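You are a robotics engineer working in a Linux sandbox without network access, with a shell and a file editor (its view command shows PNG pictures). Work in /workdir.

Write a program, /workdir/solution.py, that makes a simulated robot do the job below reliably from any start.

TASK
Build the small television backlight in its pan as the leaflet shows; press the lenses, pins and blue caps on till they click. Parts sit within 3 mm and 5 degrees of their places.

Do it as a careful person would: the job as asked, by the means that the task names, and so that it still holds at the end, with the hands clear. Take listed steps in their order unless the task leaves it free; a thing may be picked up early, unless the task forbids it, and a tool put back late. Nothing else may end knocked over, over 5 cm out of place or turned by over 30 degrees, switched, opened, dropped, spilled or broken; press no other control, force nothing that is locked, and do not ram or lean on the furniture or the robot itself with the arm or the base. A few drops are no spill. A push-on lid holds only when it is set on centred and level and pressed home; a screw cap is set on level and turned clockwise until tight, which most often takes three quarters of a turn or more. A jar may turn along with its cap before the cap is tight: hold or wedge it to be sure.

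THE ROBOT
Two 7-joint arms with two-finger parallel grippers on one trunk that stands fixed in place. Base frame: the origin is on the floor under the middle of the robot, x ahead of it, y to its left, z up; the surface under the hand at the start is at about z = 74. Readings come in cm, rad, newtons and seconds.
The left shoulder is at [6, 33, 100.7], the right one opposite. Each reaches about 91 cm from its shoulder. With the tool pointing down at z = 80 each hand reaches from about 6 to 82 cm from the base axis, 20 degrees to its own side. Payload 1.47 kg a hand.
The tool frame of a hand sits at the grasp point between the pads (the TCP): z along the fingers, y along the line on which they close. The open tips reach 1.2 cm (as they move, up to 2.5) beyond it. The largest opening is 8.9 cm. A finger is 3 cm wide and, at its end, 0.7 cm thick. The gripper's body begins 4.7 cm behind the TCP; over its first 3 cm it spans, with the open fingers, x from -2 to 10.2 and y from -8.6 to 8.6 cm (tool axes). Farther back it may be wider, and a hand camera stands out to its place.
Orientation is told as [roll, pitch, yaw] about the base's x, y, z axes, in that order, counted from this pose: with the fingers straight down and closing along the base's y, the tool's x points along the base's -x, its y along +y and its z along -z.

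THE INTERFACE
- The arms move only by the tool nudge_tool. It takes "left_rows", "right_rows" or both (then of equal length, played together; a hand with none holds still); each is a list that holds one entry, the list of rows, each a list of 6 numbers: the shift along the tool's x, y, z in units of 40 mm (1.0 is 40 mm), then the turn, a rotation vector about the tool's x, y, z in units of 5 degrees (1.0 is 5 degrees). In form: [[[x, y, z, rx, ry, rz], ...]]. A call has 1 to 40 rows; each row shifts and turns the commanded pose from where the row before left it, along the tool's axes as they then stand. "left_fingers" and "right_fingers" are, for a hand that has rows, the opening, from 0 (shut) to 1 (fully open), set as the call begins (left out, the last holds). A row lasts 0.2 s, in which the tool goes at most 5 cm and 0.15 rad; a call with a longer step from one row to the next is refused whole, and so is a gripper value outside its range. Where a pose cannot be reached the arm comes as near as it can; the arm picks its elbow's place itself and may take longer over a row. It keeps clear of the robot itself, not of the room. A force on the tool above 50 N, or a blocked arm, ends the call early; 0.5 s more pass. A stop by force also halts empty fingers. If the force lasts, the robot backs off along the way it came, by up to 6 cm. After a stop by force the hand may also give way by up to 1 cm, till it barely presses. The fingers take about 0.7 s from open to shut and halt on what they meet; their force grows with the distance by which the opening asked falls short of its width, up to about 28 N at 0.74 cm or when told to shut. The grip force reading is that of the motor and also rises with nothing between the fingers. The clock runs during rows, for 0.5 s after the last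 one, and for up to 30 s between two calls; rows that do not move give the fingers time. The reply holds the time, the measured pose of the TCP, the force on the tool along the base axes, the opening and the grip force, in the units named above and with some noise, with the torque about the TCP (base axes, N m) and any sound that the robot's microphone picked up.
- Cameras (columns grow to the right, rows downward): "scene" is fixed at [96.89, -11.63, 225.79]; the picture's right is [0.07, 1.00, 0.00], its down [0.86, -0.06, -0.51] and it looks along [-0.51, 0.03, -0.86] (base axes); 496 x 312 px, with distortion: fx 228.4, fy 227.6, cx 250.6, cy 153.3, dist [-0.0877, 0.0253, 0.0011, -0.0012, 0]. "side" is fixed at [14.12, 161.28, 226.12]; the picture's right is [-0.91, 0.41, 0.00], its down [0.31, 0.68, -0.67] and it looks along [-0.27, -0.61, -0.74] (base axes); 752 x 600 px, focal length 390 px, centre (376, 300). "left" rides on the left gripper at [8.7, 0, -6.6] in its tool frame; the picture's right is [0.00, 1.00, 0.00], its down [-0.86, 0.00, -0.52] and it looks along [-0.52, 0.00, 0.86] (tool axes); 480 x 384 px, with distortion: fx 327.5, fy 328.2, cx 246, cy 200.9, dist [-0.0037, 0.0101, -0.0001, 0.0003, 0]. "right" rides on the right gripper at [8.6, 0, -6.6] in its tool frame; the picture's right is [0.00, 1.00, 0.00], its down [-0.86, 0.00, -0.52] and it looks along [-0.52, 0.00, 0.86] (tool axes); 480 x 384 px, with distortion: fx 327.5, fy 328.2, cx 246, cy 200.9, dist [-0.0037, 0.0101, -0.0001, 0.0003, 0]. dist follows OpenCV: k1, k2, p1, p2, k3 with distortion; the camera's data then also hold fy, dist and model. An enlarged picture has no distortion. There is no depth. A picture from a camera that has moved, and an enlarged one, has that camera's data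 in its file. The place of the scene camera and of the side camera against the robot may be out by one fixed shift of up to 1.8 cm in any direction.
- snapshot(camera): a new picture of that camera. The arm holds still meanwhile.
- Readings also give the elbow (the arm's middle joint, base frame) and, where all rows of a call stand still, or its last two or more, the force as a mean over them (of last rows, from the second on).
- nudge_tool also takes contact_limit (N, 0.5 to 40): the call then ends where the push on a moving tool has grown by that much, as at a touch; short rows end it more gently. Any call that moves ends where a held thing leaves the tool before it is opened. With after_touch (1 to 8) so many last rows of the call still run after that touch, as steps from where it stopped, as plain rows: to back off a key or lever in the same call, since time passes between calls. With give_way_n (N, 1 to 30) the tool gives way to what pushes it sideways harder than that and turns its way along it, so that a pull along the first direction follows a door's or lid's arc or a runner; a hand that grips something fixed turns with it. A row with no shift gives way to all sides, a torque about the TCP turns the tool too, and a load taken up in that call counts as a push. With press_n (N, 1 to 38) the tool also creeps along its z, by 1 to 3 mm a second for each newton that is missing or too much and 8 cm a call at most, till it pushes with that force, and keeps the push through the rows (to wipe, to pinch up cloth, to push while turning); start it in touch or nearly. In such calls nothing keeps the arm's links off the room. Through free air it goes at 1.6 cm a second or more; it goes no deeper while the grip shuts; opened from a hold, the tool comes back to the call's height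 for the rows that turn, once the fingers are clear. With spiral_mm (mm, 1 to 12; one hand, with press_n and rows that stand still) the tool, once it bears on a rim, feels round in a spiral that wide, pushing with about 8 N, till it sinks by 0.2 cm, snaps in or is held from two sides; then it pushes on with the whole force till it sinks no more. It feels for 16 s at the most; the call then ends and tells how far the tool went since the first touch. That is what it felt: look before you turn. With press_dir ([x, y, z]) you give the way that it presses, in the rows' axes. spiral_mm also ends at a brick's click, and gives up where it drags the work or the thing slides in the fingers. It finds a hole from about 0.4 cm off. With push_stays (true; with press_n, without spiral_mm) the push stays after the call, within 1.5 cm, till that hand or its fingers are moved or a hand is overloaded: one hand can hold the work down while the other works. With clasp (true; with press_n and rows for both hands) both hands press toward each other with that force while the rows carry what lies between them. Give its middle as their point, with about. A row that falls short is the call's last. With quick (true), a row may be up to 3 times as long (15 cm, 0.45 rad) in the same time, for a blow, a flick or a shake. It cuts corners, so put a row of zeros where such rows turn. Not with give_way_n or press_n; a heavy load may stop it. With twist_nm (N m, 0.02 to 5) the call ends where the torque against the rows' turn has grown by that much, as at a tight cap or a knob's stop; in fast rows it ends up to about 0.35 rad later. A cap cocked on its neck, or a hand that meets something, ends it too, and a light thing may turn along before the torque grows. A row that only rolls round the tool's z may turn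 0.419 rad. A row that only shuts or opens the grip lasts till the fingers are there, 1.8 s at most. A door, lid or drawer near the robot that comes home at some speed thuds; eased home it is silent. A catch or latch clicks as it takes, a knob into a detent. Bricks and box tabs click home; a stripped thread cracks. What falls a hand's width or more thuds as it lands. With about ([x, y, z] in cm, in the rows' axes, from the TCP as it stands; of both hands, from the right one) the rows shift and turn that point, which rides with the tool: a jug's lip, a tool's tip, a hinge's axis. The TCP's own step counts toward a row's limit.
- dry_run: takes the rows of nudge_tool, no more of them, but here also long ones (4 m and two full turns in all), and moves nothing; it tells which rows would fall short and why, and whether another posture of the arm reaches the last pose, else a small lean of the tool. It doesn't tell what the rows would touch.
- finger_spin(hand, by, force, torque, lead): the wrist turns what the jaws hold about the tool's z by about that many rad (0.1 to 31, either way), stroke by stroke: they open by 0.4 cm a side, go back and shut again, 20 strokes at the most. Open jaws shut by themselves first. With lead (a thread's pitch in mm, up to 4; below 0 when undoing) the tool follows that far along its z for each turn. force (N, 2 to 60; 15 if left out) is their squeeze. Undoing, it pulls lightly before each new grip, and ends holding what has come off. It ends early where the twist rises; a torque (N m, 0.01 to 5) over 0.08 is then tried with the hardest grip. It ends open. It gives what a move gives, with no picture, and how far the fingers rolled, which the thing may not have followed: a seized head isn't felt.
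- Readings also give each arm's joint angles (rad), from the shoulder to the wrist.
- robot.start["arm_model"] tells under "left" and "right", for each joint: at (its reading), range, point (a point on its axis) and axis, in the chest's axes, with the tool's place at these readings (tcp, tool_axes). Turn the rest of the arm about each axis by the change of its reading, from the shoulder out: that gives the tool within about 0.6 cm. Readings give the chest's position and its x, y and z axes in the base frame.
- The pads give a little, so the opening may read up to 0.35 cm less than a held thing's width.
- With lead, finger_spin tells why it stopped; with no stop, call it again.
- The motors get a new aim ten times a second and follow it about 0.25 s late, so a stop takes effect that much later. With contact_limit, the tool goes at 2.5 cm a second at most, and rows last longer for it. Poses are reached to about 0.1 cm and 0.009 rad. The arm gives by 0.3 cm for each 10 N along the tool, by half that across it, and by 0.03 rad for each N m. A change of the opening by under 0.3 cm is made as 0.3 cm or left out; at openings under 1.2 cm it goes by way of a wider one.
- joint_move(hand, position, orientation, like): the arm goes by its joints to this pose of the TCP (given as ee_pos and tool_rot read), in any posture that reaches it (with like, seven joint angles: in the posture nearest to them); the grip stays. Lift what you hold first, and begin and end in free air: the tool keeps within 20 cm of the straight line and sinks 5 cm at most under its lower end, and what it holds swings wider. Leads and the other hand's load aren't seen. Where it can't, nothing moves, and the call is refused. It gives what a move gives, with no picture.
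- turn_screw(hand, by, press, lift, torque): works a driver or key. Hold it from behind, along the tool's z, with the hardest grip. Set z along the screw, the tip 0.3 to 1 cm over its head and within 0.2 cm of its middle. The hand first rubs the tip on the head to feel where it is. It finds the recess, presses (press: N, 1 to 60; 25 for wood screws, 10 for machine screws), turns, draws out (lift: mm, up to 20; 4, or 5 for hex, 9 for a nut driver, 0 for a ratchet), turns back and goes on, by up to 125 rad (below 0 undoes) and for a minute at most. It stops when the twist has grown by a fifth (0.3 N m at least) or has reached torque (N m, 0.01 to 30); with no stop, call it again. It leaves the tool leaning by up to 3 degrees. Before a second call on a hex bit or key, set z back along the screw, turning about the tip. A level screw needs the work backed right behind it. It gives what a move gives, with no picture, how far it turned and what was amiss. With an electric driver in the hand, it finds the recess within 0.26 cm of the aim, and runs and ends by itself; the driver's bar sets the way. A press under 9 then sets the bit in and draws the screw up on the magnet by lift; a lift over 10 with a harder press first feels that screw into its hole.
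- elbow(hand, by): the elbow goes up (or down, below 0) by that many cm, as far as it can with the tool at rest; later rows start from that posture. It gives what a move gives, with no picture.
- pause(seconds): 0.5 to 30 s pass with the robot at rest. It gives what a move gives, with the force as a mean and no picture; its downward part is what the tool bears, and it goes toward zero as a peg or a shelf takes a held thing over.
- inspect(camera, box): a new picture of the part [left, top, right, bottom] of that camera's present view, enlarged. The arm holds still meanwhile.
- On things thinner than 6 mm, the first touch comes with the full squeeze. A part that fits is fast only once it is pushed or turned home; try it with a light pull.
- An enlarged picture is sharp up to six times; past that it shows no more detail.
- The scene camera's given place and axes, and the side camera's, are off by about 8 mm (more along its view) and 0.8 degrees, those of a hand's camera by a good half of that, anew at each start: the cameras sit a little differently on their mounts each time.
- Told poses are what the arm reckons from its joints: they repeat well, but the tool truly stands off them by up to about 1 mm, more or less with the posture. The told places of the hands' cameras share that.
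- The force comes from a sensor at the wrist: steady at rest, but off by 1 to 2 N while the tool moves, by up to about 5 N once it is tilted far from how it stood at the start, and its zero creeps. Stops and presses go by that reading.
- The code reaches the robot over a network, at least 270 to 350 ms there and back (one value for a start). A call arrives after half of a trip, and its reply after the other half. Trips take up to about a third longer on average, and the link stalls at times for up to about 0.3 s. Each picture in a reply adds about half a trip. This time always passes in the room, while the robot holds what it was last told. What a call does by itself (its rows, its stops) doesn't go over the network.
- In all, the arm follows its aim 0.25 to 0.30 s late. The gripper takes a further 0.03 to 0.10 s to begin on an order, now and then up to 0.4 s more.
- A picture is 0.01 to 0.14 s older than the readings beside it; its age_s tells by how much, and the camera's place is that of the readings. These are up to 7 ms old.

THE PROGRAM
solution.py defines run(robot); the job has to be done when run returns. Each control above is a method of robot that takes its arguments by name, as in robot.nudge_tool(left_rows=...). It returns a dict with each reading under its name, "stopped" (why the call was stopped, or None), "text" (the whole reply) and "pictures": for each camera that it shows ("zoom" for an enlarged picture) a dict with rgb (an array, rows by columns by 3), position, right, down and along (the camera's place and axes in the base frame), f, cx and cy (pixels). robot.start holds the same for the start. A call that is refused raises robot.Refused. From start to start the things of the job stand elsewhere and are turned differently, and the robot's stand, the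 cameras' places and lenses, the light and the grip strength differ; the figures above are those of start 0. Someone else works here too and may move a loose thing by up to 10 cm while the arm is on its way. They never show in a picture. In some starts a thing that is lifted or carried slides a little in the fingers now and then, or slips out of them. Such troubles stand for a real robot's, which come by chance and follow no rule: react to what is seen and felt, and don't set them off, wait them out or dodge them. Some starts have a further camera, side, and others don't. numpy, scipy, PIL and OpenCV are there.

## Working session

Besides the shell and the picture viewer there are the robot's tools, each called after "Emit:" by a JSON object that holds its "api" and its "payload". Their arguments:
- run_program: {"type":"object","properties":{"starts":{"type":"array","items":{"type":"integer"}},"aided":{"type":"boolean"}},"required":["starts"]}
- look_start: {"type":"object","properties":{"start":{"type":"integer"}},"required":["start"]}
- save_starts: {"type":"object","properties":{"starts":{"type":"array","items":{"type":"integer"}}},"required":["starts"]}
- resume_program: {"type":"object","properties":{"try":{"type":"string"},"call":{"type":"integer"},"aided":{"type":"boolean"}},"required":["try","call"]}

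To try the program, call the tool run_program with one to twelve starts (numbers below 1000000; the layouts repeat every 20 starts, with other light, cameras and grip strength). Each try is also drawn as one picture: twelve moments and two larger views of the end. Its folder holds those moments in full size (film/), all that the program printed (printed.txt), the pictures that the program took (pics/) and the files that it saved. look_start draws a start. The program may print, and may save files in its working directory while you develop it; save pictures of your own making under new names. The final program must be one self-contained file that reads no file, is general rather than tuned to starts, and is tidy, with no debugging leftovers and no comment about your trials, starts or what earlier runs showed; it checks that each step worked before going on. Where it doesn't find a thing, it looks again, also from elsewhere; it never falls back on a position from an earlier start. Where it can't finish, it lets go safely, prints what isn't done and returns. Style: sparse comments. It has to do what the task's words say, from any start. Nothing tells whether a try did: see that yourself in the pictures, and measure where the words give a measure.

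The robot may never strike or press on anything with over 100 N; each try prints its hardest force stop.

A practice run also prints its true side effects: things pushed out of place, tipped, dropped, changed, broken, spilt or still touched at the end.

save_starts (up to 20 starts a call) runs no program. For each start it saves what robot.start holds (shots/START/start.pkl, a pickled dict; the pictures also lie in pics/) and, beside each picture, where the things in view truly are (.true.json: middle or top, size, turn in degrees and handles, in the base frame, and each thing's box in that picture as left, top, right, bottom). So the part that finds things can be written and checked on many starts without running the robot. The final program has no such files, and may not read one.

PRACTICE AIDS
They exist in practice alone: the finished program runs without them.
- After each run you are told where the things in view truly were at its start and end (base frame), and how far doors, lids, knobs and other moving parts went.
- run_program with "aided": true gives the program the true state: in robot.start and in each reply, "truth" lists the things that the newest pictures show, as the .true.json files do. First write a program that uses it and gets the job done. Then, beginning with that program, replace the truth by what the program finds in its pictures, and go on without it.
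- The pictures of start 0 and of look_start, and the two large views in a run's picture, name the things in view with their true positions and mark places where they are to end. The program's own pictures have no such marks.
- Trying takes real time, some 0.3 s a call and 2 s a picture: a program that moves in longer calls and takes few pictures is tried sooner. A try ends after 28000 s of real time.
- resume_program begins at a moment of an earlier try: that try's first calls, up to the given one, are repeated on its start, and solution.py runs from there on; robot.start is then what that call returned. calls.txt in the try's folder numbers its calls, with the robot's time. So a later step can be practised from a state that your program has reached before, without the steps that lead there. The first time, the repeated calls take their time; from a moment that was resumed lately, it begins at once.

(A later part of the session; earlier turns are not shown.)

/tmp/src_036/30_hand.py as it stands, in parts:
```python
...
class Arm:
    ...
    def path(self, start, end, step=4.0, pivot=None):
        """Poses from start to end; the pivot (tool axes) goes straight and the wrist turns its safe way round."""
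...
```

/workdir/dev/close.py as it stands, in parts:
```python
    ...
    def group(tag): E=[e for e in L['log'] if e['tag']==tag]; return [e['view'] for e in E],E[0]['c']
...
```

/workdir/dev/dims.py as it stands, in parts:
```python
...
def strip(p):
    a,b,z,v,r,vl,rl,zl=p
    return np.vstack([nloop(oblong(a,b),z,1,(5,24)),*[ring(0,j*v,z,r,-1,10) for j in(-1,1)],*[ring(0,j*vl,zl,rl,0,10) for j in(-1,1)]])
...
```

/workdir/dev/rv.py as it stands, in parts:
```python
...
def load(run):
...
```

```bash
cd /workdir && grep -v "(pic" runs/036_start122/printed.txt | cut -c1-190 | awk '/pick cap/{f=1} f' | head -170
```

```text
   pick cap left fit 2.4 [78.4 10.4 77.2] [19. 25.  0.]
      short 0.01 False width 1.28 [-0.9 -0.2 -0.4]
      hold firm 0.83 [0.15 0.07 0.  ] 0.0 loose 0.87 [ 0.16  0.07 -0.07] [-0.76  3.69 -0.33]
      hold firm 0.60 [-0. -0.  0.] 0.0 loose 0.61 [-0.   -0.   -0.08] [-0.48  2.97 -0.2 ]
      pan 0.81 [-0.01  0.11  0.02] 0.15 0.02
      aim [-20.  25.   0.] [ 0.02  0.02 -0.1 ] [ 0.14  0.38 -0.34]
      down 0.58
         (nudge_tool 557: ['heard: snap'])
      pressed [ 2.8 -1.9 20.7] [75.71  4.89 81.01]
      press True [-0.17  0.11 -0.04]
## checkpoint 560 t 1211 done 15
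      round 0.81 178 0.81 [71.67 14.33 74.57] [71.67 14.33 74.59]
      TRUE ([75.8, 4.7, 78.5], 0, -167.0)
   pick cap left fit 2.0 [71.8 14.3 77.2] [-20.  25.  -0.]
      short -0.04 False width 1.28 [-0.9 -0.2  0.4]
      hold firm 0.80 [ 0.16 -0.03  0.  ] 0.0 loose 0.85 [ 0.2  -0.05  0.06] [-0.18  1.59 -0.08]
      hold firm 0.68 [-0.  0.  0.] 0.0 loose 0.71 [ 0.02 -0.02 -0.  ] [-0.14  2.42 -0.06]
      pan 0.76 [-0.16  0.09  0.07] 0.87 0.08
      aim [-42.  25.   0.] [ 0.02 -0.02 -0.02] [ 0.08 -0.07  0.  ]
      down 0.61
      pressed [ 3.1 -2.6 19.5] [ 62.49 -16.15  81.02]
      press False [-0.06  0.15  0.03]
      circled 0.02
      pressed [ 2.3 -1.7 23.3] [ 62.41 -16.17  80.79]
      press False [-0.11  0.16 -0.18]
      hold firm 0.50 [-0.03  0.04  0.  ] 0.0 loose 0.78 [ 0.32 -0.29  0.61] [ 0.15 15.26  0.04]
   set down [ 59.83 -23.23  76.72] [-60.    25.1    0.29] 15.25704846133372
## checkpoint 591 t 1273 done 15
      round 0.83 179 0.82 [ 59.98 -23.78  74.51] [ 59.98 -23.78  74.55]
   pick cap right fit 2.2 [ 60.1 -23.8  77.1] [-20.  25.   0.]
      short 0.04 False width 1.28 [0.5 0.5 0.6]
      hold firm 0.77 [0.09 0.04 0.  ] 0.0 loose 0.80 [ 0.08  0.02 -0.02] [0.1  3.93 0.04]
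      hold firm 0.76 [-0.01 -0.03  0.  ] 0.0 loose 0.80 [-0.   -0.02 -0.05] [0.58 3.59 0.25]
      pan 0.71 [-0.05 -0.22  0.02] -0.64 0.03
      aim [35. 25. -0.] [ 0.04  0.04 -0.01] [-0.03  0.05  0.  ]
      down 0.47
         (nudge_tool 613: ['heard: snap'])
      pressed [ 4.7  0.7 22.7] [62.63  4.72 81.03]
      press True [ 0.02 -0.05 -0.05]
## checkpoint 616 t 1322 done 16
      round 0.78 179 0.76 [85.44 15.06 74.38] [85.45 15.06 74.48]
      TRUE ([85.6, 14.9, 74.6], 0, 61.0)
   pick cap left fit 2.8 [85.  15.1 77. ] [-10.  39.   0.]
      short -0.07 False width 1.28 [-1.3 -0.2  0.4]
      hold firm 0.67 [ 0.12 -0.04  0.  ] 0.0 loose 0.76 [ 0.02  0.02 -0.39] [ 0.14 -3.09 -0.11]
      hold firm 0.61 [0.09 0.04 0.  ] 0.0 loose 0.76 [-0.02  0.24  0.11] [  0.22 -14.52   0.6 ]
      pan 0.81 [0.02 0.26 0.05] 0.45 0.01
      aim [-59.  53.  -1.] [0.03 0.03 0.  ] [ 0.12  0.05 -0.04]
      down 0.2
      pressed [ 1.3 -1.8 21.9] [ 62.09 -15.35  80.54]
      press False [ 0.07 -0.03 -0.09]
      circled -0.07
      pressed [ 0.7 -2.2 25.1] [ 62.03 -15.33  80.54]
      press False [ 0.05 -0.02 -0.11]
      hold firm 0.81 [ 0.16 -0.18  0.  ] 0.0 loose 0.87 [ 0.17 -0.18 -0.49] [0.09 0.63 0.28]
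      hold firm 0.69 [ 0.01 -0.02  0.  ] 0.0 loose 0.90 [ 0.01 -0.02 -0.95] [0.16 0.58 0.11]
      pan 0.77 [ 0.03 -0.03 -0.04] -0.0 0.01
      aim [-70.  52.  -1.] [0.04 0.03 0.09] [0.07 0.15 0.15]
      down -0.2
      pressed [-0.8 -0.3 19.7] [ 61.92 -14.67  80.53]
      press False [-0.15  0.35 -0.96]
      circled -0.95
      pressed [ 3.2 -3.1 24.6] [ 61.98 -14.76  80.49]
      press False [-0.08  0.26 -0.99]
      pressed [-5.7  9.1 26.4] [ 61.95 -14.54  81.93]
      tamp False [-0.14  0.53  0.13]
cap: it doesn't click
## checkpoint 661 t 1425 done 16
      untangle [-1.77 -0.87  2.52  1.31  0.51  1.13 -0.69]
      round 0.84 178 0.83 [48.57 18.27 74.63] [48.58 18.27 74.63]
   pick cap right fit 2.9 [48.6 18.4 77.2] [80. 25.  0.]
      short 0.01 False width 1.28 [0.3 0.8 0.6]
      hold firm 0.83 [-0.01 -0.06  0.  ] 0.0 loose 0.85 [ 0.   -0.04  0.03] [-0.3   1.18 -0.13]
      hold firm 0.63 [-0. -0.  0.] 0.0 loose 0.65 [ 0.01  0.   -0.02] [-0.03  2.27 -0.01]
      pan 0.84 [-0.1  -0.5   0.01] 1.11 0.02
      aim [10. 25.  0.] [ 0.02 -0.03 -0.01] [-0.05  0.28 -0.24]
      down 0.3
         (nudge_tool 687: ['heard: snap'])
      pressed [ 2.5  0.5 22.8] [ 76.1  -16.59  81.15]
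      press True [0.07 0.02 0.11]
## checkpoint 690 t 1494 done 17
      round 0.81 91 0.81 [ 62.36 -15.84  78.47] [ 62.36 -15.84  78.47]
      TRUE ([62.4, -16.1, 78.5], 90, 30.0)
      round 0.69 91 0.69 [ 62.36 -15.84  78.47] [ 62.36 -15.84  78.48]
      TRUE ([62.4, -16.1, 78.5], 90, 30.0)
      round 0.69 178 0.62 [ 62.46 -16.11  78.58] [ 62.39 -15.94  78.39]
      TRUE ([62.4, -16.1, 78.5], 90, 30.0)
      round 0.71 5 0.63 [ 62.46 -16.1   78.64] [ 62.36 -15.94  78.41]
      TRUE ([62.4, -16.1, 78.5], 90, 30.0)
   pick cap right fit 2.4 [ 62.6 -16.3  81.3] [-49.  25.   0.]
      short -0.07 False width 1.28 [ 0.2  0.7 -0.4]
      hold firm 0.59 [-0.02  0.07  0.  ] 0.0 loose 0.61 [-0.13  0.16 -0.07] [-0.14 -7.07 -0.06]
      hold firm 0.52 [ 0.   -0.02  0.  ] 0.0 loose 0.57 [-0.11 -0.07 -0.01] [ 0.2  -8.31  0.1 ]
      pan 0.79 [-0.04 -0.02  0.05] -0.06 0.01
      aim [18. 21.  3.] [ 0.    0.05 -0.02] [ 0.04  0.28 -0.09]
      down 0.94
      circled 0.96
      pressed [ 1.2  1.1 26.3] [ 63.24 -17.06  81.61]
      press False [ 0.12 -0.08  0.74]
      circled 0.76
      pressed [ 2.9  1.  26.7] [ 63.23 -17.02  81.59]
      press False [-0.01 -0.09  0.34]
      hold firm 0.43 [-0.21 -0.05  0.  ] 0.0 loose 0.68 [-0.49 -0.19  0.13] [-0.02 -9.97 -0.01]
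      hold firm 0.59 [ 0. -0.  0.] 0.0 loose 0.53 [-0.17 -0.15  0.02] [ -0.   -14.72   0.01]
      pan 0.77 [-0.01 -0.08  0.05] 0.03 0.06
      aim [41. 31.  3.] [-0.01  0.02 -0.02] [-0.11  0.14  0.05]
      down 0.51
      pressed [-2.6 -0.4 28.8] [ 63.02 -17.04  81.18]
      press False [ 0.01 -0.11  0.33]
      circled 0.36
      pressed [-2.4 -1.  30.7] [ 63.03 -17.04  81.15]
      press False [-0.03 -0.14  0.31]
      pressed [-4.1  0.9 30.9] [ 62.43 -17.11  81.3 ]
      tamp False [-0.13 -0.07 -0.6 ]
cap: it doesn't click
## checkpoint 745 t 1626 done 17
      round 0.0 113 0.0 [ 62.73 -17.13  77.79] [ 62.85 -16.96  78.44]
      TRUE ([62.1, -17.0, 74.6], 87, 112.0)
cap: it isn't where it was seen
   search cap [(array([ 77.7, -16.4,  74.8]), np.float64(0.54))]
      TRUE? ([62.1, -17.0, 74.6], 87, 112.0) ([62.1, -17.0, 74.6], 87, 112.0)
## checkpoint 755 t 1644 done 17
      round 0.0 93 0.0 [ 76.74 -16.66  74.58] [ 76.7  -16.69  74.65]
      TRUE ([76.0, -16.6, 78.5], 0, 62.0)
cap: it isn't where it was seen
## checkpoint 760 t 1660 done 17
   search cap []
   search cap []
   search cap []



                                                                                                                                                                                              
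```

```bash
cd /workdir && grep -n "(pic" runs/036_start122/printed.txt | awk '{print $3,$5}' | tr -d ')' | awk '$2>=560 && $2<=760' | tr '\n' ';'; echo; cat dev/mx.py; ls runs/036_start122/ runs/036_start122/film
```

```text
124 562;125 564;126 570;127 573;128 574;129 585;130 595;131 597;132 604;133 607;134 608;135 619;136 621;137 628;138 631;139 632;140 641;141 644;142 645;143 664;144 671;145 678;146 681;147 682;148 693;149 695;150 698;151 700;152 702;153 709;154 712;155 713;156 724;157 727;158 728;159 747;160 749;161 751;162 753;163 755;164 757;165 760;
# mx.py cols scale RUN:k,k-k RUN:... -> out/m.png
from rv import *
a=sys.argv; ims=[]
for t in a[3:]:
    run,ks=t.split(':'); V=load(run)
    for r in ks.split(','):
        for k in range(int(r.split('-')[0]),int(r.split('-')[-1])+1):
            s=float(a[2]); im=cv2.resize(V[k].rgb,None,fx=s,fy=s,interpolation=cv2.INTER_AREA if s<1 else cv2.INTER_CUBIC); cv2.putText(im,run[-2:]+':'+str(k),(4,16),0,.5,(255,0,0),2); ims.append(im)
save('/workdir/out/m.png',ims,int(a[1]))
runs/036_start122/:
calls.txt
cams.pkl
film
film.png
measured.pkl
pics
printed.txt
solution.py
state_119.pkl
state_139.pkl
state_161.pkl
state_183.pkl
state_206.pkl
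state_235.pkl
state_25.pkl
state_259.pkl
state_284.pkl
state_309.pkl
state_331.pkl
state_353.pkl
state_370.pkl
state_394.pkl
state_424.pkl
state_453.pkl
state_468.pkl
state_493.pkl
state_516.pkl
state_52.pkl
state_536.pkl
state_560.pkl
state_591.pkl
state_616.pkl
state_661.pkl
state_690.pkl
state_74.pkl
state_745.pkl
state_755.pkl
state_760.pkl
state_78.pkl
state_90.pkl

runs/036_start122/film:
00_0s.png
01_71s.png
02_105s.png
03_188s.png
04_285s.png
05_442s.png
06_614s.png
07_905s.png
08_1060s.png
09_1308s.png
10_1530s.png
11_1815s.png
```

```bash
cd /workdir/dev && OMP_NUM_THREADS=1 python3 mx.py 4 0.8 036_start122:126-129,137-142,151,152
```

```text
(no output)
```

View /workdir/out/m.png

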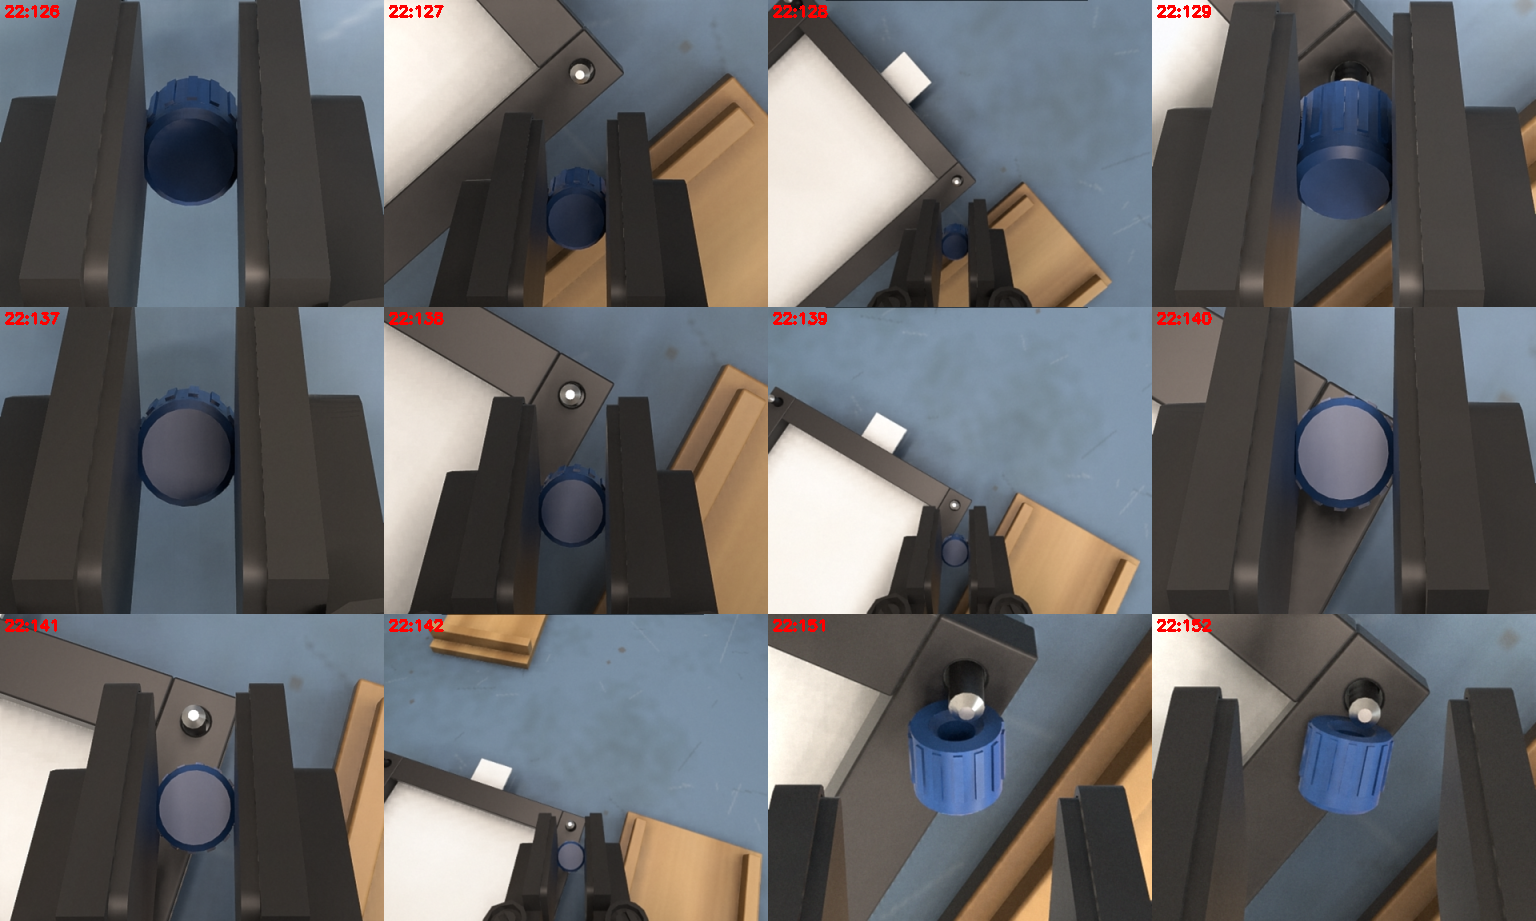

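```bash
cd /workdir && grep -H "tamp " runs/03*/printed.txt | cut -c1-120; cat > dev/press.py <<'E'
import glob,re,sys
from collections import Counter
C=Counter()
for f in sorted(glob.glob('/workdir/runs/03[0-9]_*/printed.txt')+glob.glob('/workdir/runs/0[4-9][0-9]_*/printed.txt')):
    L=[l.rstrip() for l in open(f) if '(pic' not in l]
    kind=None
    for i,l in enumerate(L):
        m=re.match(r'   pick (\w+) (\w+)',l)
        if m: kind,side=m.groups()
        if l.startswith('      aim') and kind in('cap','lens','pin'):
            blk=[]
            for x in L[i+1:i+12]:
                if x.startswith(('##','      hold','   set','      aim')): break
                blk.append(x.strip())
            pr=[x for x in blk if x.startswith('press ')]
            ok=[('True' in x) for x in pr]
            C[kind,tuple(ok)]+=1
            if ok and not ok[0] and kind==sys.argv[1]:
                hold=[x for x in L[i-6:i] if 'hold firm' in x][-1:]
                after=[x for x in L[i+1:i+14] if 'hold firm' in x][:1] if not ok[-1] else ['']
                print(f.split('/')[-2],side,l.strip()[:22],'|',' '.join(x for x in blk if x.startswith(('down','press ','circ'))),'|',re.sub(r'.*loose','',after[0] if after else ''))
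print(C)
E
python3 dev/press.py cap
```

```text
runs/031_start102/printed.txt:      tamp True [0.05 0.04 0.1 ]
runs/031_start110/printed.txt:      tamp True [-0.04 -0.07  0.11]
runs/032_start115/printed.txt:      tamp True [-0.03  0.02  0.11]
runs/036_start122/printed.txt:      tamp False [-0.14  0.53  0.13]
runs/036_start122/printed.txt:      tamp False [-0.13 -0.07 -0.6 ]
runs/036_start130/printed.txt:      tamp False [ 0.02 -0.02  0.13]
runs/036_start130/printed.txt:      tamp True [ 0.02 -0.09  0.11]
runs/036_start130/printed.txt:      tamp False [ 0.04  0.04 -0.12]
runs/036_start130/printed.txt:      tamp False [ 0.    0.04 -0.08]
runs/036_start130/printed.txt:      tamp False [-0.01  0.    0.19]
runs/036_start130/printed.txt:      tamp False [ 0.03 -0.02 -0.13]
runs/036_start130/printed.txt:      tamp False [ 0.01 -0.01  0.23]
runs/036_start130/printed.txt:      tamp False [-0.01  0.01 -0.03]
runs/036_start130/printed.txt:      tamp False [0.03 0.02 0.06]
runs/036_start130/printed.txt:      tamp False [0.06 0.07 0.19]
runs/036_start136/printed.txt:      tamp True [-0.04  0.1   0.41]
runs/036_start136/printed.txt:      tamp True [-0.07  0.02  0.19]
031_start102 left aim [-41.  39.  -0.] [ | down 0.47 press False [-0.19  0.04 -0.35] circled -0.35 press False [-0.25  0.12 -0.33] |  0.60 [-0.15  0.15 -0.43] [ -0.1  -14.07   0.83]
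031_start102 left aim [-42.  39.  -0.] [ | down -0.1 press False [-0.01 -0.06 -0.3 ] circled -0.3 press False [-0.09 -0.04 -0.29] | 
036_start122 left aim [-42.  25.   0.] [ | down 0.61 press False [-0.06  0.15  0.03] circled 0.02 press False [-0.11  0.16 -0.18] |  0.78 [ 0.32 -0.29  0.61] [ 0.15 15.26  0.04]
036_start122 left aim [-59.  53.  -1.] [ | down 0.2 press False [ 0.07 -0.03 -0.09] circled -0.07 press False [ 0.05 -0.02 -0.11] |  0.87 [ 0.17 -0.18 -0.49] [0.09 0.63 0.28]
036_start122 left aim [-70.  52.  -1.] [ | down -0.2 press False [-0.15  0.35 -0.96] circled -0.95 press False [-0.08  0.26 -0.99] | 
036_start122 right aim [18. 21.  3.] [ 0. | down 0.94 circled 0.96 press False [ 0.12 -0.08  0.74] circled 0.76 press False [-0.01 -0.09  0.34] |  0.68 [-0.49 -0.19  0.13] [-0.02 -9.97 -0.01]
036_start122 right aim [41. 31.  3.] [-0. | down 0.51 press False [ 0.01 -0.11  0.33] circled 0.36 press False [-0.03 -0.14  0.31] | 
Counter({('lens', (True,)): 180, ('cap', (True,)): 70, ('pin', (True,)): 50, ('lens', (False, False)): 28, ('pin', (False, False)): 9, ('cap', (False, False)): 7, ('lens', (False, True)): 4, ('pin', (False, True)): 2})
```

```bash
cd /workdir && python3 dev/press.py lens | cut -c1-220; python3 dev/press.py pin | cut -c1-220
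```

```text
031_start110 right aim [-63.  15.  -0.] [ | down 0.18 press False [-0.    0.07 -0.02] circled 0.0 press False [ 0.04  0.04 -0.03] |  0.56 [ 0.01 -0.05  0.2 ] [0. 0. 0.]
031_start110 right aim [69. 15. -0.] [ 0. | down -0.02 press False [ 0.04  0.02 -0.06] circled -0.03 press False [ 0.06  0.   -0.05] | 
032_start115 left aim [-10.  15.  -0.] [ | down 0.29 press False [-0.01 -0.14 -0.07] circled 0.01 press False [-0.  -0.1 -0.1] |  0.40 [-0.09  0.01  0.11] [0. 0. 0.]
032_start115 left aim [-106.   15.    0. | down 0.41 press False [-0.06 -0.02  0.4 ] circled 0.41 press False [-0.01 -0.08  0.37] | 
032_start118 right aim [59. 15.  0.] [-0. | down 0.26 press False [-0.01  0.02  0.21] circled 0.23 press True [-0.03  0.08  0.07] | 
032_start123 left aim [-40.  15.   0.] [ | down 0.18 press False [ 0.12 -0.06  0.09] circled 0.13 press True [ 0.01  0.21 -0.1 ] | 
036_start122 left aim [-30.  15.  -0.] [ | down 0.22 press False [-0.    0.01  0.19] circled 0.16 press True [ 0.03 -0.05  0.05] | 
036_start122 left aim [-37.  15.   0.] [ | down 0.27 press False [ 0.02 -0.    0.26] circled 0.26 press True [ 0.06 -0.06  0.1 ] | 
036_start130 right aim [60. 15.  0.] [ 0. | down 0.12 press False [ 0.08  0.05 -0.12] circled -0.1 press False [-0.01  0.02 -0.12] |  0.32 [-0.08 -0.13  0.01] [0. 0. 0.]
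036_start130 right aim [60. 15.  0.] [0.0 | down -0.12 press False [ 0.11  0.1  -0.17] circled -0.11 press False [ 0.18  0.09 -0.15] | 
036_start130 right aim [65. 25.  0.] [-0. | down 0.13 press False [-0.04 -0.06 -0.02] circled -0.01 press False [-0.01 -0.06 -0.02] |  0.52 [0.01 0.   0.15] [0. 0. 0.]
036_start130 right aim [65. 25.  0.] [0.  | down 0.02 press False [ 0.    0.03 -0.03] circled 0.03 press False [0.1  0.05 0.01] | 
036_start130 right aim [63. 32.  0.] [-0. | down -0.18 press False [ 0.   -0.   -0.28] circled -0.25 press False [ 0.04  0.06 -0.27] |  0.57 [0.01 0.02 0.16] [0. 0. 0.]
036_start130 right aim [64. 32.  0.] [0.0 | down -0.25 press False [ 0.01 -0.01 -0.28] circled -0.28 press False [ 0.09  0.03 -0.31] | 
036_start130 right aim [60. 25.  0.] [-0. | down -0.08 press False [ 0.01  0.02 -0.09] circled -0.1 press False [ 0.09  0.01 -0.11] |  0.49 [-0.01  0.    0.01] [0. 0. 0.]
036_start130 right aim [60. 25.  0.] [-0. | down -0.09 press False [ 0.04  0.02 -0.13] circled -0.13 press False [ 0.11 -0.   -0.12] | 
036_start130 right aim [49. 32. -0.] [ 0. | down 0.22 press False [ 0.01  0.07 -0.1 ] circled -0.11 press False [ 0.04  0.02 -0.17] |  0.53 [-0.09 -0.05  0.01] [0. 0. 0.]
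036_start130 right aim [49. 32. -0.] [0.0 | down -0.11 press False [ 0.01  0.02 -0.15] circled -0.12 press False [ 0.1   0.04 -0.17] | 
036_start130 left aim [-43.  46.  -0.] [ | down -0.09 press False [ 0.01 -0.03 -0.16] circled -0.14 press False [ 0.05 -0.09 -0.15] |  0.54 [-0.01  0.   -0.06] [0. 0. 0.]
036_start130 left aim [-43.  46.  -0.] [ | down -0.1 press False [ 0.01  0.   -0.14] circled -0.13 press False [ 0.03 -0.18 -0.15] | 
036_start130 right aim [51. 23.  5.] [ 0. | down 0.31 press False [0.03 0.11 0.2 ] circled 0.22 press False [0.08 0.12 0.22] |  0.48 [-0.08 -0.06 -0.11] [0. 0. 0.]
036_start130 right aim [51. 23.  5.] [-0. | down 0.24 press False [ 0.02 -0.02  0.23] circled 0.24 press False [0.04 0.04 0.23] | 
036_start130 right aim [53. 15.  0.] [0.2 | down 0.99 circled 0.97 press False [0.13 0.14 0.52] circled 0.53 press False [0.08 0.11 0.21] |  0.39 [-0.03  0.01  0.09] [0. 0. 0.]
036_start130 right aim [17. 15.  0.] [-0. | down 0.0 press False [ 0.06  0.05 -0.46] circled -0.47 press False [-0.    0.   -0.47] | 
036_start130 right aim [64. -8.  0.] [ 0. | down 0.07 press False [ 0.06  0.07 -0.08] circled -0.06 press False [ 0.01  0.01 -0.09] |  0.36 [-0.01 -0.02  0.11] [0. 0. 0.]
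036_start130 right aim [76. -8.  0.] [-0. | down -0.08 press False [ 0.11  0.07 -0.14] circled -0.1 press False [ 0.11  0.01 -0.22] | 
036_start130 right aim [51. 27. -2.] [0.  | down 0.29 press False [0.04 0.07 0.02] circled 0.07 press False [ 0.01 -0.02 -0.01] |  0.52 [-0.1  -0.11 -0.18] [0. 0. 0.]
036_start130 right aim [51. 27. -2.] [-0. | down -0.0 press False [ 0.08 -0.01 -0.01] circled 0.03 press False [ 0.13 -0.02 -0.02] | 
036_start136 left aim [-41.  15.  -0.] [ | down 0.09 press False [ 0.03  0.14 -0.07] circled -0.06 press False [ 0.02  0.14 -0.07] |  0.48 [ 0.01 -0.01  0.11] [0. 0. 0.]
036_start136 left aim [-41.  15.  -0.] [ | down -0.03 press False [ 0.05 -0.01 -0.06] circled 0.37 press False [ 0.18 -0.06  0.32] | 
036_start136 right aim [67. 15. -0.] [ 0. | down 0.35 press False [0.03 0.06 0.12] circled 0.14 press False [ 0.03 -0.11  0.1 ] |  0.35 [-0.01 -0.06  0.09] [0. 0. 0.]
036_start136 right aim [67. 15. -0.] [-0. | down 0.09 press False [0.03 0.04 0.1 ] circled 0.12 press False [ 0.08 -0.22  0.1 ] | 
Counter({('lens', (True,)): 180, ('cap', (True,)): 70, ('pin', (True,)): 50, ('lens', (False, False)): 28, ('pin', (False, False)): 9, ('cap', (False, False)): 7, ('lens', (False, True)): 4, ('pin', (False, True)): 2})
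031_start102 left aim [-26.  30.  -0.] [ | down 0.59 circled 0.55 press False [-0.08 -0.03  0.41] circled 0.4 press False [-0.09  0.1   0.34] |  0.74 [ 0.08 -0.05  0.34] [-0.19  4.46 -0.1 ]
036_start131 left aim [-31.  31.  -0.] [ | down 0.22 press False [0.03 0.02 0.08] circled -0.17 press True [-0.17  0.01 -0.31] | 
036_start133 right aim [ 3. 31.  0.] [ 0. | down 0.38 press False [-0.02  0.06  0.21] circled -0.01 press True [-0.02  0.01 -0.19] | 
036_start134 left aim [-32.  30.  -0.] [ | down 0.56 circled 0.55 press False [-0.01  0.02  0.49] circled 0.49 press False [ 0.03 -0.01  0.49] |  0.71 [-0.03  0.01  0.05] [ 0.11 -1.81  0.07]
036_start134 left aim [-32.  30.  -0.] [ | down 0.53 circled 0.53 press False [-0.08 -0.02  0.54] circled 0.51 press False [ 0.01 -0.08  0.54] |  0.74 [-0.02  0.03 -0.01] [ 0.23 -1.75  0.14]
036_start134 left aim [-32.  30.  -0.] [ | down 0.51 circled 0.52 press False [-0.05 -0.08  0.52] circled 0.51 press False [ 0.04 -0.07  0.51] |  0.74 [-0.03  0.03 -0.04] [ 0.21 -1.85  0.13]
036_start134 left aim [-32.  30.  -0.] [ | down 0.52 circled 0.52 press False [-0.08  0.02  0.51] circled 0.53 press False [-0.01 -0.03  0.52] |  0.75 [-0.    0.01  0.08] [ 0.22 -1.67  0.13]
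036_start134 right aim [-7. 30. -0.] [-0. | down 0.56 circled 0.55 press False [-0.06 -0.04  0.43] circled 0.44 press False [ 0.04 -0.04  0.42] |  0.78 [-0.02  0.03  0.09] [ 0.18 -0.72  0.1 ]
036_start134 right aim [-7. 30. -0.] [-0. | down 0.45 circled 0.46 press False [ 0.03 -0.01  0.47] circled 0.44 press False [ 0.14 -0.05  0.45] |  0.79 [ 0.02 -0.    0.11] [ 0.03 -0.7   0.02]
036_start134 right aim [-7. 30. -0.] [ 0. | down 0.47 circled 0.45 press False [ 0.04 -0.08  0.44] circled 0.45 press False [ 0.15 -0.08  0.43] |  0.80 [ 0.03 -0.    0.14] [ 0.04 -0.53  0.02]
036_start134 right aim [-8. 30. -0.] [ 0. | down 0.45 circled 0.43 press False [-0.01 -0.06  0.43] circled 0.43 press False [ 0.12 -0.07  0.43] |  0.78 [ 0.04 -0.01  0.17] [ 0.   -0.25  0.  ]
Counter({('lens', (True,)): 180, ('cap', (True,)): 70, ('pin', (True,)): 50, ('lens', (False, False)): 28, ('pin', (False, False)): 9, ('cap', (False, False)): 7, ('lens', (False, True)): 4, ('pin', (False, True)): 2})
```

```bash
cd /workdir && cat runs/036_start134/printed.txt | cut -c1-170 | awk '/pick pin/{f=1} f' | head -150
```

```text
   pick pin right turn 9.9 [53.1  9.6 76.6] [97. -0.  0.]
      short 0.01 False width 0.84 [0.1 0.1 0.2]
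         (pic 69 call 281)
      hold firm 0.63 [-0.   -0.17  0.  ] 0.0 loose 0.68 [-0.01 -0.08  0.13] [-0.03 -3.12  0.1 ]
   set down [49.77 11.71 77.12] [-30.  68.   0.] 37.829531480430326
## checkpoint 287 t 568 done 10
         (pic 70 call 290)
         (pic 71 call 292)
      round 0.79 38 0.83 [50.64 11.1  74.89] [50.67 11.14 74.87]
   pick pin left fit 2.7 [52.  10.3 77. ] [-33.  -8.  -0.]
      short 0.01 False width 0.84 [-0.6  0.   0.1]
         (pic 72 call 299)
      hold firm 0.72 [ 0.09 -0.05  0.  ] 0.0 loose 0.72 [ 0.05 -0.05 -0.03] [-0.94  0.47 -0.55]
         (pic 73 call 302)
      hold firm 0.70 [-0. -0.  0.] 0.0 loose 0.69 [-0.04  0.02 -0.06] [-0.12 -1.06 -0.08]
         (pic 74 call 303)
      pan 0.79 [-0.13  0.03  0.01] -0.17 0.1
      seat 0.01 [-0.03 -0.02  0.  ]
      aim [-32.  30.  -0.] [0.02 0.01 0.03] [ 0.06 -0.44  0.42]
      down 0.56
      circled 0.55
      pressed [ 1.2 -1.7 23. ] [ 68.54 -14.18  78.43]
      press False [-0.01  0.02  0.49]
      circled 0.49
      pressed [-2.   0.1 24.4] [ 68.6  -14.23  78.41]
      press False [ 0.03 -0.01  0.49]
         (pic 75 call 316)
      hold firm 0.66 [-0.02  0.01  0.  ] 0.0 loose 0.71 [-0.03  0.01  0.05] [ 0.11 -1.81  0.07]
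         (pic 76 call 319)
      hold firm 0.69 [ 0. -0.  0.] 0.0 loose 0.73 [ 0.01 -0.01  0.1 ] [ 0.07 -1.55  0.04]
         (pic 77 call 320)
      pan 0.77 [ 0.03 -0.02 -0.02] -0.01 0.09
      seat 0.00 [-0.  0.  0.]
      aim [-32.  30.  -0.] [ 0.   -0.03 -0.05] [-0.14  0.08 -0.19]
      down 0.53
      circled 0.53
      pressed [ 0.4 -1.3 23.6] [ 68.54 -14.24  78.4 ]
      press False [-0.08 -0.02  0.54]
      circled 0.51
      pressed [ 0.2 -1.4 23.6] [ 68.62 -14.3   78.42]
      press False [ 0.01 -0.08  0.54]
         (pic 78 call 333)
      hold firm 0.69 [-0.    0.01  0.  ] 0.0 loose 0.74 [-0.02  0.03 -0.01] [ 0.23 -1.75  0.14]
         (pic 79 call 336)
      hold firm 0.70 [ 0.   -0.01  0.  ] 0.0 loose 0.73 [ 0.01 -0.01  0.11] [ 0.08 -1.44  0.05]
         (pic 80 call 337)
      pan 0.80 [-0.01  0.02 -0.01] 0.0 0.12
      seat 0.00 [-0.  0.  0.]
      aim [-32.  30.  -0.] [ 0.01 -0.03  0.08] [ 0.2   0.07 -0.17]
      down 0.51
      circled 0.52
      pressed [-0.5 -1.1 24.8] [ 68.57 -14.29  78.42]
      press False [-0.05 -0.08  0.52]
      circled 0.51
      pressed [-2.1  0.1 24.6] [ 68.7  -14.29  78.42]
      press False [ 0.04 -0.07  0.51]
         (pic 81 call 349)
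      hold firm 0.70 [-0.01  0.01  0.  ] 0.0 loose 0.74 [-0.03  0.03 -0.04] [ 0.21 -1.85  0.13]
         (pic 82 call 352)
      hold firm 0.71 [ 0.01 -0.01  0.  ] 0.0 loose 0.74 [ 0.03 -0.02  0.16] [ 0.08 -1.46  0.05]
         (pic 83 call 353)
      pan 0.79 [ 0.02 -0.01 -0.  ] -0.03 0.13
      seat 0.00 [-0.    0.01  0.  ]
      aim [-32.  30.  -0.] [-0.03  0.01 -0.14] [-0.1   0.06 -0.03]
      down 0.52
      circled 0.52
      pressed [-1.2 -1.3 24.8] [ 68.54 -14.16  78.42]
      press False [-0.08  0.02  0.51]
      circled 0.53
      pressed [-1.  -1.1 24.7] [ 68.62 -14.22  78.41]
      press False [-0.01 -0.03  0.52]
         (pic 84 call 364)
      hold firm 0.69 [-0.01  0.01  0.  ] 0.0 loose 0.75 [-0.    0.01  0.08] [ 0.22 -1.67  0.13]
   set down [50.5 -5.  77. ] [-45.    -8.02  -0.29] 38.500000000144034
## checkpoint 370 t 742 done 10
         (pic 85 call 372)
         (pic 86 call 374)
      round 0.85 39 0.85 [49.41 -4.01 74.85] [49.41 -4.01 74.85]
   pick pin left fit 2.6 [50.5 -5.1 77. ] [-47.  -8.  -0.]
      short 0.01 False width 0.84 [-1.  -0.2  3.4]
         (pic 87 call 381)
      hold firm 0.38 [-0.04 -0.    0.  ] 0.0 loose 0.73 [-0.14  0.13 -0.23] [-0.12 18.99 -0.05]
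   set down [52.6   2.54 77.29] [-30.    -8.19   0.  ] 19.506699348282893
## checkpoint 387 t 778 done 10
         (pic 88 call 389)
         (pic 89 call 391)
      round 0.47 117 0.45 [52.21  3.07 74.38] [52.17  3.17 74.51]
      TRUE ([52.7, 2.8, 74.5], 106, 50.0)
pin: it isn't where it was seen
         (pic 90 call 393)
         (pic 91 call 395)
         (pic 92 call 398)
   search pin [(array([52.1,  3.2, 74.6]), np.float64(0.81))]
## checkpoint 398 t 811 done 10
         (pic 93 call 401)
         (pic 94 call 403)
      round 0.87 106 0.87 [52.55  2.96 74.37] [52.56  2.95 74.39]
   pick pin left shift 18.5 [52.5  3.  76.9] [-37.  15.   0.]
      short 0.03 False width 1.41 [-0.6 -0.8  0.2]
         (pic 95 call 409)
      hold firm 0.48 [ 0.1  -0.09  0.  ] 0.0 loose 0.67 [ 0.16 -0.23  0.26] [ 2.43 -0.45 -3.99]
   set down [50.74  3.58 76.77] [-30.    15.13   0.  ] 106.39076585900997
## checkpoint 414 t 851 done 10
         (pic 96 call 416)
         (pic 97 call 418)
      round 0.86 107 0.85 [50.89  3.62 74.47] [50.9   3.62 74.48]
   pick pin left turn 9.9 [52.1  3.  76.6] [-26.  -0.   0.]
      short 0.06 False width 0.84 [-0.6 -0.8  0.5]
         (pic 98 call 424)
      hold firm 0.67 [-0.16  0.04  0.  ] 0.0 loose 0.69 [-0.14  0.03  0.04] [-0.02 -1.11  0.08]
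   set down [ 55.76 -33.28  77.08] [-30.  66.   0.] 39.88582883258949
## checkpoint 430 t 887 done 10
         (pic 99 call 434)
         (pic 100 call 436)
      round 0.84 39 0.84 [ 56.95 -33.71  74.87] [ 56.95 -33.71  74.87]
   pick pin right fit 2.8 [ 58.4 -34.3  77. ] [-24.  -8.  -0.]
      short 0.06 False width 0.84 [0.  0.2 0.3]
         (pic 101 call 442)
      hold firm 0.70 [0.06 0.03 0.  ] 0.0 loose 0.75 [0.06 0.01 0.01] [-2.15 -0.25 -1.27]
         (pic 102 call 445)
      hold firm 0.65 [-0.01 -0.01  0.  ] 0.0 loose 0.71 [-0.03 -0.   -0.07] [-1.46 -0.79 -0.87]
         (pic 103 call 446)
      pan 0.78 [ 0.01 -0.06  0.02] -0.02 0.05
      seat 0.01 [-0.02  0.02  0.  ]
      aim [-7. 30. -0.] [-0.    0.03  0.08] [-0.08 -0.17 -0.04]
      down 0.56
      circled 0.55
      pressed [-0.6  0.  27.5] [ 68.53 -14.48  78.4 ]
      press False [-0.06 -0.04  0.43]
      circled 0.44
      pressed [-2.7 -0.1 30.2] [ 68.6  -14.47  78.39]
      press False [ 0.04 -0.04  0.42]
         (pic 104 call 457)
      hold firm 0.76 [-0.04  0.03  0.  ] 0.0 loose 0.78 [-0.02  0.03  0.09] [ 0.18 -0.72  0.1 ]
         (pic 105 call 460)
      hold firm 0.72 [ 0. -0.  0.] 0.0 loose 0.75 [0.02 0.   0.1 ] [ 0.19 -0.92  0.12]
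         (pic 106 call 461)
      pan 0.76 [-0.01 -0.01 -0.02] 0.0 0.03
      seat 0.04 [0.01 0.01 0.  ]
      aim [-7. 30. -0.] [-0.05 -0.   -0.02] [0.26 0.14 0.04]
      down 0.45
      circled 0.46
      pressed [-2.9  0.2 30. ] [ 68.65 -14.49  78.37]
      press False [ 0.03 -0.01  0.47]
      circled 0.44
      pressed [-1.7 -0.5 30. ] [ 68.73 -14.55  78.37]
      press False [ 0.14 -0.05  0.45]
         (pic 107 call 473)
      hold firm 0.77 [-0.  0.  0.] 0.0 loose 0.79 [ 0.02 -0.    0.11] [ 0.03 -0.7   0.02]
         (pic 108 call 475)
```

```bash
cd /workdir && cat runs/036_start134/printed.txt | cut -c1-250 | awk '/pick reflector/{f=1} f' | head -22; cd dev && OMP_NUM_THREADS=1 python3 mx.py 3 1.0 036_start134:66-68,73,74,103
```

```text
   pick reflector left fit 3.3 [74.9 10.8 77.4] [-88.  -0.  26.]
      short -0.07 False width 0.08 [-0.7 -0.1  0.3]
         (pic 64 call 255)
      hold firm 0.26 [-0.08 -0.19  0.  ] -0.34 loose 0.64 [-0.08 -0.19  0.11] [ 1.41 -0.25 -0.12]
         (pic 65 call 258)
      hold firm 0.60 [-0.01 -0.01  0.  ] 0.06 loose 0.61 [-0.02 -0.01  0.01] [-0.24  0.14  0.05]
      pan 0.85 [ 0.12 -0.    0.01] 0.2 0.01
      aim [-92.   0.  24.] [-0.04 -0.02 -0.05] [-0.27  0.43 -0.18]
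      down 1.83 [-0.6  0.1  1. ]
         (pic 66 call 268)
      seated 0.43 pan 0.81 [[0.14, 0.0, 1.59], [-0.01, 0.0, 1.56], [-0.01, 0.25, -0.81], [-0.16, 0.25, -0.84]]
## checkpoint 268 t 524 done 10
         (pic 67 call 272)
         (pic 68 call 274)
      round 0.88 106 0.87 [53.28  8.31 74.48] [53.28  8.32 74.48]
   pick pin right turn 9.9 [53.1  9.6 76.6] [97. -0.  0.]
      short 0.01 False width 0.84 [0.1 0.1 0.2]
         (pic 69 call 281)
      hold firm 0.63 [-0.   -0.17  0.  ] 0.0 loose 0.68 [-0.01 -0.08  0.13] [-0.03 -3.12  0.1 ]
   set down [49.77 11.71 77.12] [-30.  68.   0.] 37.829531480430326
## checkpoint 287 t 568 done 10
         (pic 70 call 290)
```

View /workdir/out/m.png

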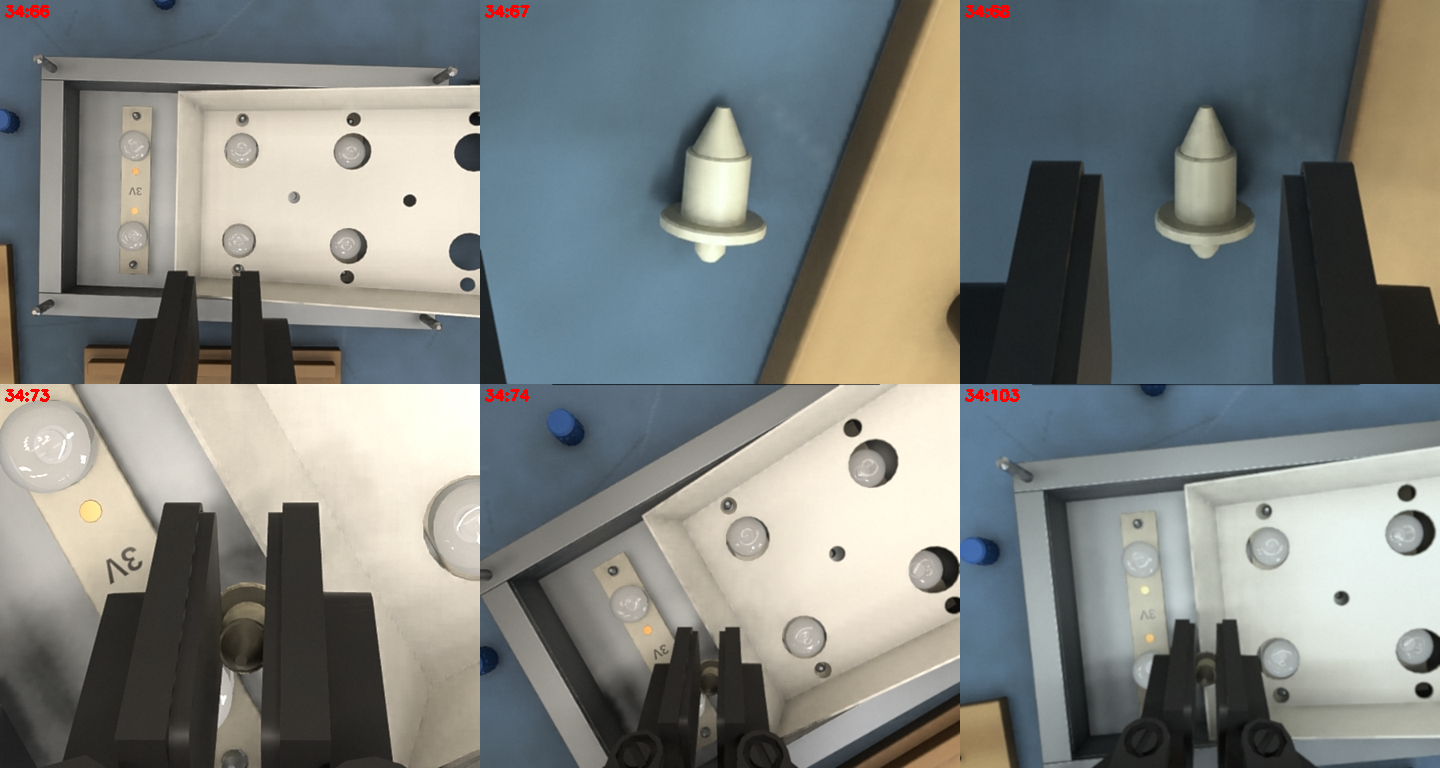

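```bash
cd /workdir && cat > dev/seated.py <<'E'
import glob,re,sys
import numpy as np
from collections import defaultdict
D=defaultdict(list)
for f in sorted(glob.glob('/workdir/runs/03[0-9]_*/printed.txt')+glob.glob('/workdir/runs/0[4-9][0-9]_*/printed.txt')+glob.glob('/workdir/runs/02[5-9]_*/printed.txt')):
    L=[l.rstrip() for l in open(f) if '(pic' not in l]
    kind=None; big=None
    for i,l in enumerate(L):
        m=re.match(r'   pick (\w+) (\w+)',l)
        if m: kind,side=m.groups(); big=[x.split()[1] for x in L[i-2:i] if x.strip().startswith(('large','level'))]
        m=re.match(r'      seated (\S+) pan (\S+) (.*)',l)
        if m:
            a=np.array(eval(m.group(3))); D[kind].append((float(m.group(1)),float(m.group(2)),np.abs(a[:,:2]).max(),a[:,2].min(),a[:,2].max(),f.split('/')[-2],big))
for k,v in D.items():
    a=np.array([x[:5] for x in v]); print(k,len(v)); print(np.percentile(a,(0,5,25,50,75,95,100),axis=0).round(2))
    for x in sorted(v)[:5]: print('   ',x)
    for x in sorted(v,key=lambda x:-max(-x[3],x[4]))[:4]: print('   z',x)
E
python3 dev/seated.py | sed 's/np.float64//g'; grep -v "(pic" runs/036_start134/printed.txt | grep -B4 "pick reflector" | cut -c1-200; grep -i "reflector" runs/036_start134/printed.txt | head -3 | cut -c1-200; python3 - <<'E'
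import sys; sys.path.insert(0,'/workdir/dev')
import pickle,gzip,glob
s=pickle.load(gzip.open('/workdir/runs/036_start134/'+sorted([f.split('/')[-1] for f in glob.glob('/workdir/runs/036_start134/state_*')],key=lambda x:int(x[6:-4]))[0]))
for t in s['things']:
    if t[0] in('reflector','pan'): print(t[0],t[1][0],t[1][1][:,0])
E
grep -n -i "reflector" alltruth.txt | sed -n 15p
```

```text
strip 164
[[ 0.43  0.78  0.01 -0.44 -0.15]
 [ 0.61  0.81  0.03 -0.33 -0.07]
 [ 0.68  0.9   0.04 -0.29 -0.02]
 [ 0.72  0.92  0.06 -0.25  0.01]
 [ 0.75  0.93  0.08 -0.21  0.03]
 [ 0.8   0.94  0.13 -0.09  0.1 ]
 [ 0.86  0.95  0.39  0.09  0.27]]
    (0.43, 0.9, (0.39), (-0.15), (-0.08), '036_start130', ['0.72'])
    (0.43, 0.94, (0.07), (-0.08), (0.0), '032_start118', ['0.78'])
    (0.54, 0.91, (0.06), (-0.08), (0.09), '027_start63', ['0.91'])
    (0.57, 0.79, (0.07), (-0.1), (0.01), '027_start76', ['0.85'])
    (0.58, 0.93, (0.03), (-0.11), (-0.01), '027_start89', ['0.48'])
   z (0.76, 0.83, (0.28), (-0.44), (-0.15), '031_start100', ['0.51'])
   z (0.73, 0.79, (0.23), (-0.42), (-0.13), '036_start120', ['0.49'])
   z (0.73, 0.81, (0.18), (-0.39), (-0.13), '027_start96', ['0.67'])
   z (0.69, 0.92, (0.06), (-0.37), (0.01), '031_start111', [])
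reflector 33
[[ 0.43  0.72  0.04 -0.84  0.02]
 [ 0.8   0.84  0.05 -0.02  0.05]
 [ 0.83  0.92  0.07  0.01  0.06]
 [ 0.84  0.93  0.09  0.02  0.08]
 [ 0.85  0.94  0.11  0.03  0.1 ]
 [ 0.86  0.94  0.12  0.06  0.12]
 [ 0.88  0.94  0.25  0.07  1.59]]
    (0.43, 0.81, (0.25), (-0.84), (1.59), '036_start134', ['0.53'])
    (0.8, 0.72, (0.07), (0.03), (0.1), '036_start133', ['0.92', '0.91'])
    (0.8, 0.92, (0.11), (0.01), (0.02), '027_start67', ['0.93', '0.9'])
    (0.8, 0.92, (0.12), (-0.02), (0.06), '031_start110', ['0.88', '0.8'])
    (0.81, 0.87, (0.09), (-0.02), (0.11), '036_start126', ['0.94', '0.91'])
   z (0.43, 0.81, (0.25), (-0.84), (1.59), '036_start134', ['0.53'])
   z (0.86, 0.92, (0.06), (0.04), (0.13), '032_start129', ['0.95', '0.9'])
   z (0.83, 0.86, (0.1), (-0.01), (0.11), '031_start101', ['0.94', '0.93'])
   z (0.86, 0.92, (0.05), (0.06), (0.11), '032_start123', ['0.93', '0.91'])
diffuser 24
[[ 0.81  1.    0.06 -0.12  0.07]
 [ 0.82  1.    0.08 -0.03  0.18]
 [ 0.85  1.    0.11  0.09  0.23]
 [ 0.86  1.    0.15  0.13  0.28]
 [ 0.89  1.    0.19  0.17  0.34]
 [ 0.91  1.    0.27  0.25  0.36]
 [ 0.91  1.    0.31  0.33  0.39]]
    (0.81, 1.0, (0.08), (0.16), (0.19), '036_start121', ['0.97', '0.93'])
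    (0.82, 1.0, (0.11), (0.12), (0.39), '032_start112', ['0.97', '0.88'])
    (0.84, 1.0, (0.1), (0.26), (0.32), '032_start117', ['0.97', '0.94'])
    (0.84, 1.0, (0.14), (0.13), (0.24), '027_start67', ['0.97', '0.92'])
    (0.84, 1.0, (0.24), (0.09), (0.22), '036_start122', ['0.97', '0.85'])
   z (0.82, 1.0, (0.11), (0.12), (0.39), '032_start112', ['0.97', '0.88'])
   z (0.85, 1.0, (0.11), (0.13), (0.36), '031_start108', ['0.98', '0.97'])
   z (0.9, 1.0, (0.15), (0.11), (0.36), '031_start110', ['0.98', '0.87'])
   z (0.84, 1.0, (0.27), (0.33), (0.35), '027_start96', ['0.87', '0.82'])
frame 21
[[ 0.81  1.    0.04 -0.04  0.07]
 [ 0.82  1.    0.04 -0.02  0.09]
 [ 0.85  1.    0.1   0.03  0.12]
 [ 0.88  1.    0.13  0.07  0.2 ]
 [ 0.9   1.    0.17  0.09  0.22]
 [ 0.92  1.    0.29  0.23  0.27]
 [ 0.92  1.    0.29  0.25  0.33]]
    (0.81, 1.0, (0.29), (0.04), (0.2), '036_start128', ['0.73', '0.7'])
    (0.82, 1.0, (0.13), (0.07), (0.13), '032_start123', ['0.56', '0.54'])
    (0.84, 1.0, (0.11), (0.08), (0.1), '032_start119', ['0.66', '0.65'])
    (0.84, 1.0, (0.12), (0.06), (0.12), '027_start67', ['0.83', '0.8'])
    (0.84, 1.0, (0.2), (0.12), (0.22), '031_start108', ['0.73', '0.7'])
   z (0.9, 1.0, (0.13), (0.25), (0.33), '027_start96', ['0.83', '0.76'])
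   z (0.85, 1.0, (0.09), (0.23), (0.27), '031_start107', ['0.87', '0.69'])
   z (0.91, 1.0, (0.09), (0.11), (0.25), '031_start105', ['0.84', '0.74'])
   z (0.87, 1.0, (0.08), (0.16), (0.25), '032_start117', ['0.79', '0.76'])
## checkpoint 245 t 480 done 9
      large 0.6 [81.55 11.07 73.99] 0.3834167056108744
      level 0.53 [81.55 11.07 74.  ]
      TRUE ([81.9, 4.5, 74.9], 0, 92.0)
   pick reflector left fit 3.3 [74.9 10.8 77.4] [-88.  -0.  26.]
   pick reflector left fit 3.3 [74.9 10.8 77.4] [-88.  -0.  26.]
pan [ 68.98315939 -17.67586738  73.97543728] [0.03334514 0.99943766 0.00353051]
reflector [80.32974507 10.98048507 74.01902147] [ 0.00155565  0.99990401 -0.0137681 ]
174:   small white reflector [80.5, 11.0, 74.9] 90.0 0 [74.0, 75.7]
```

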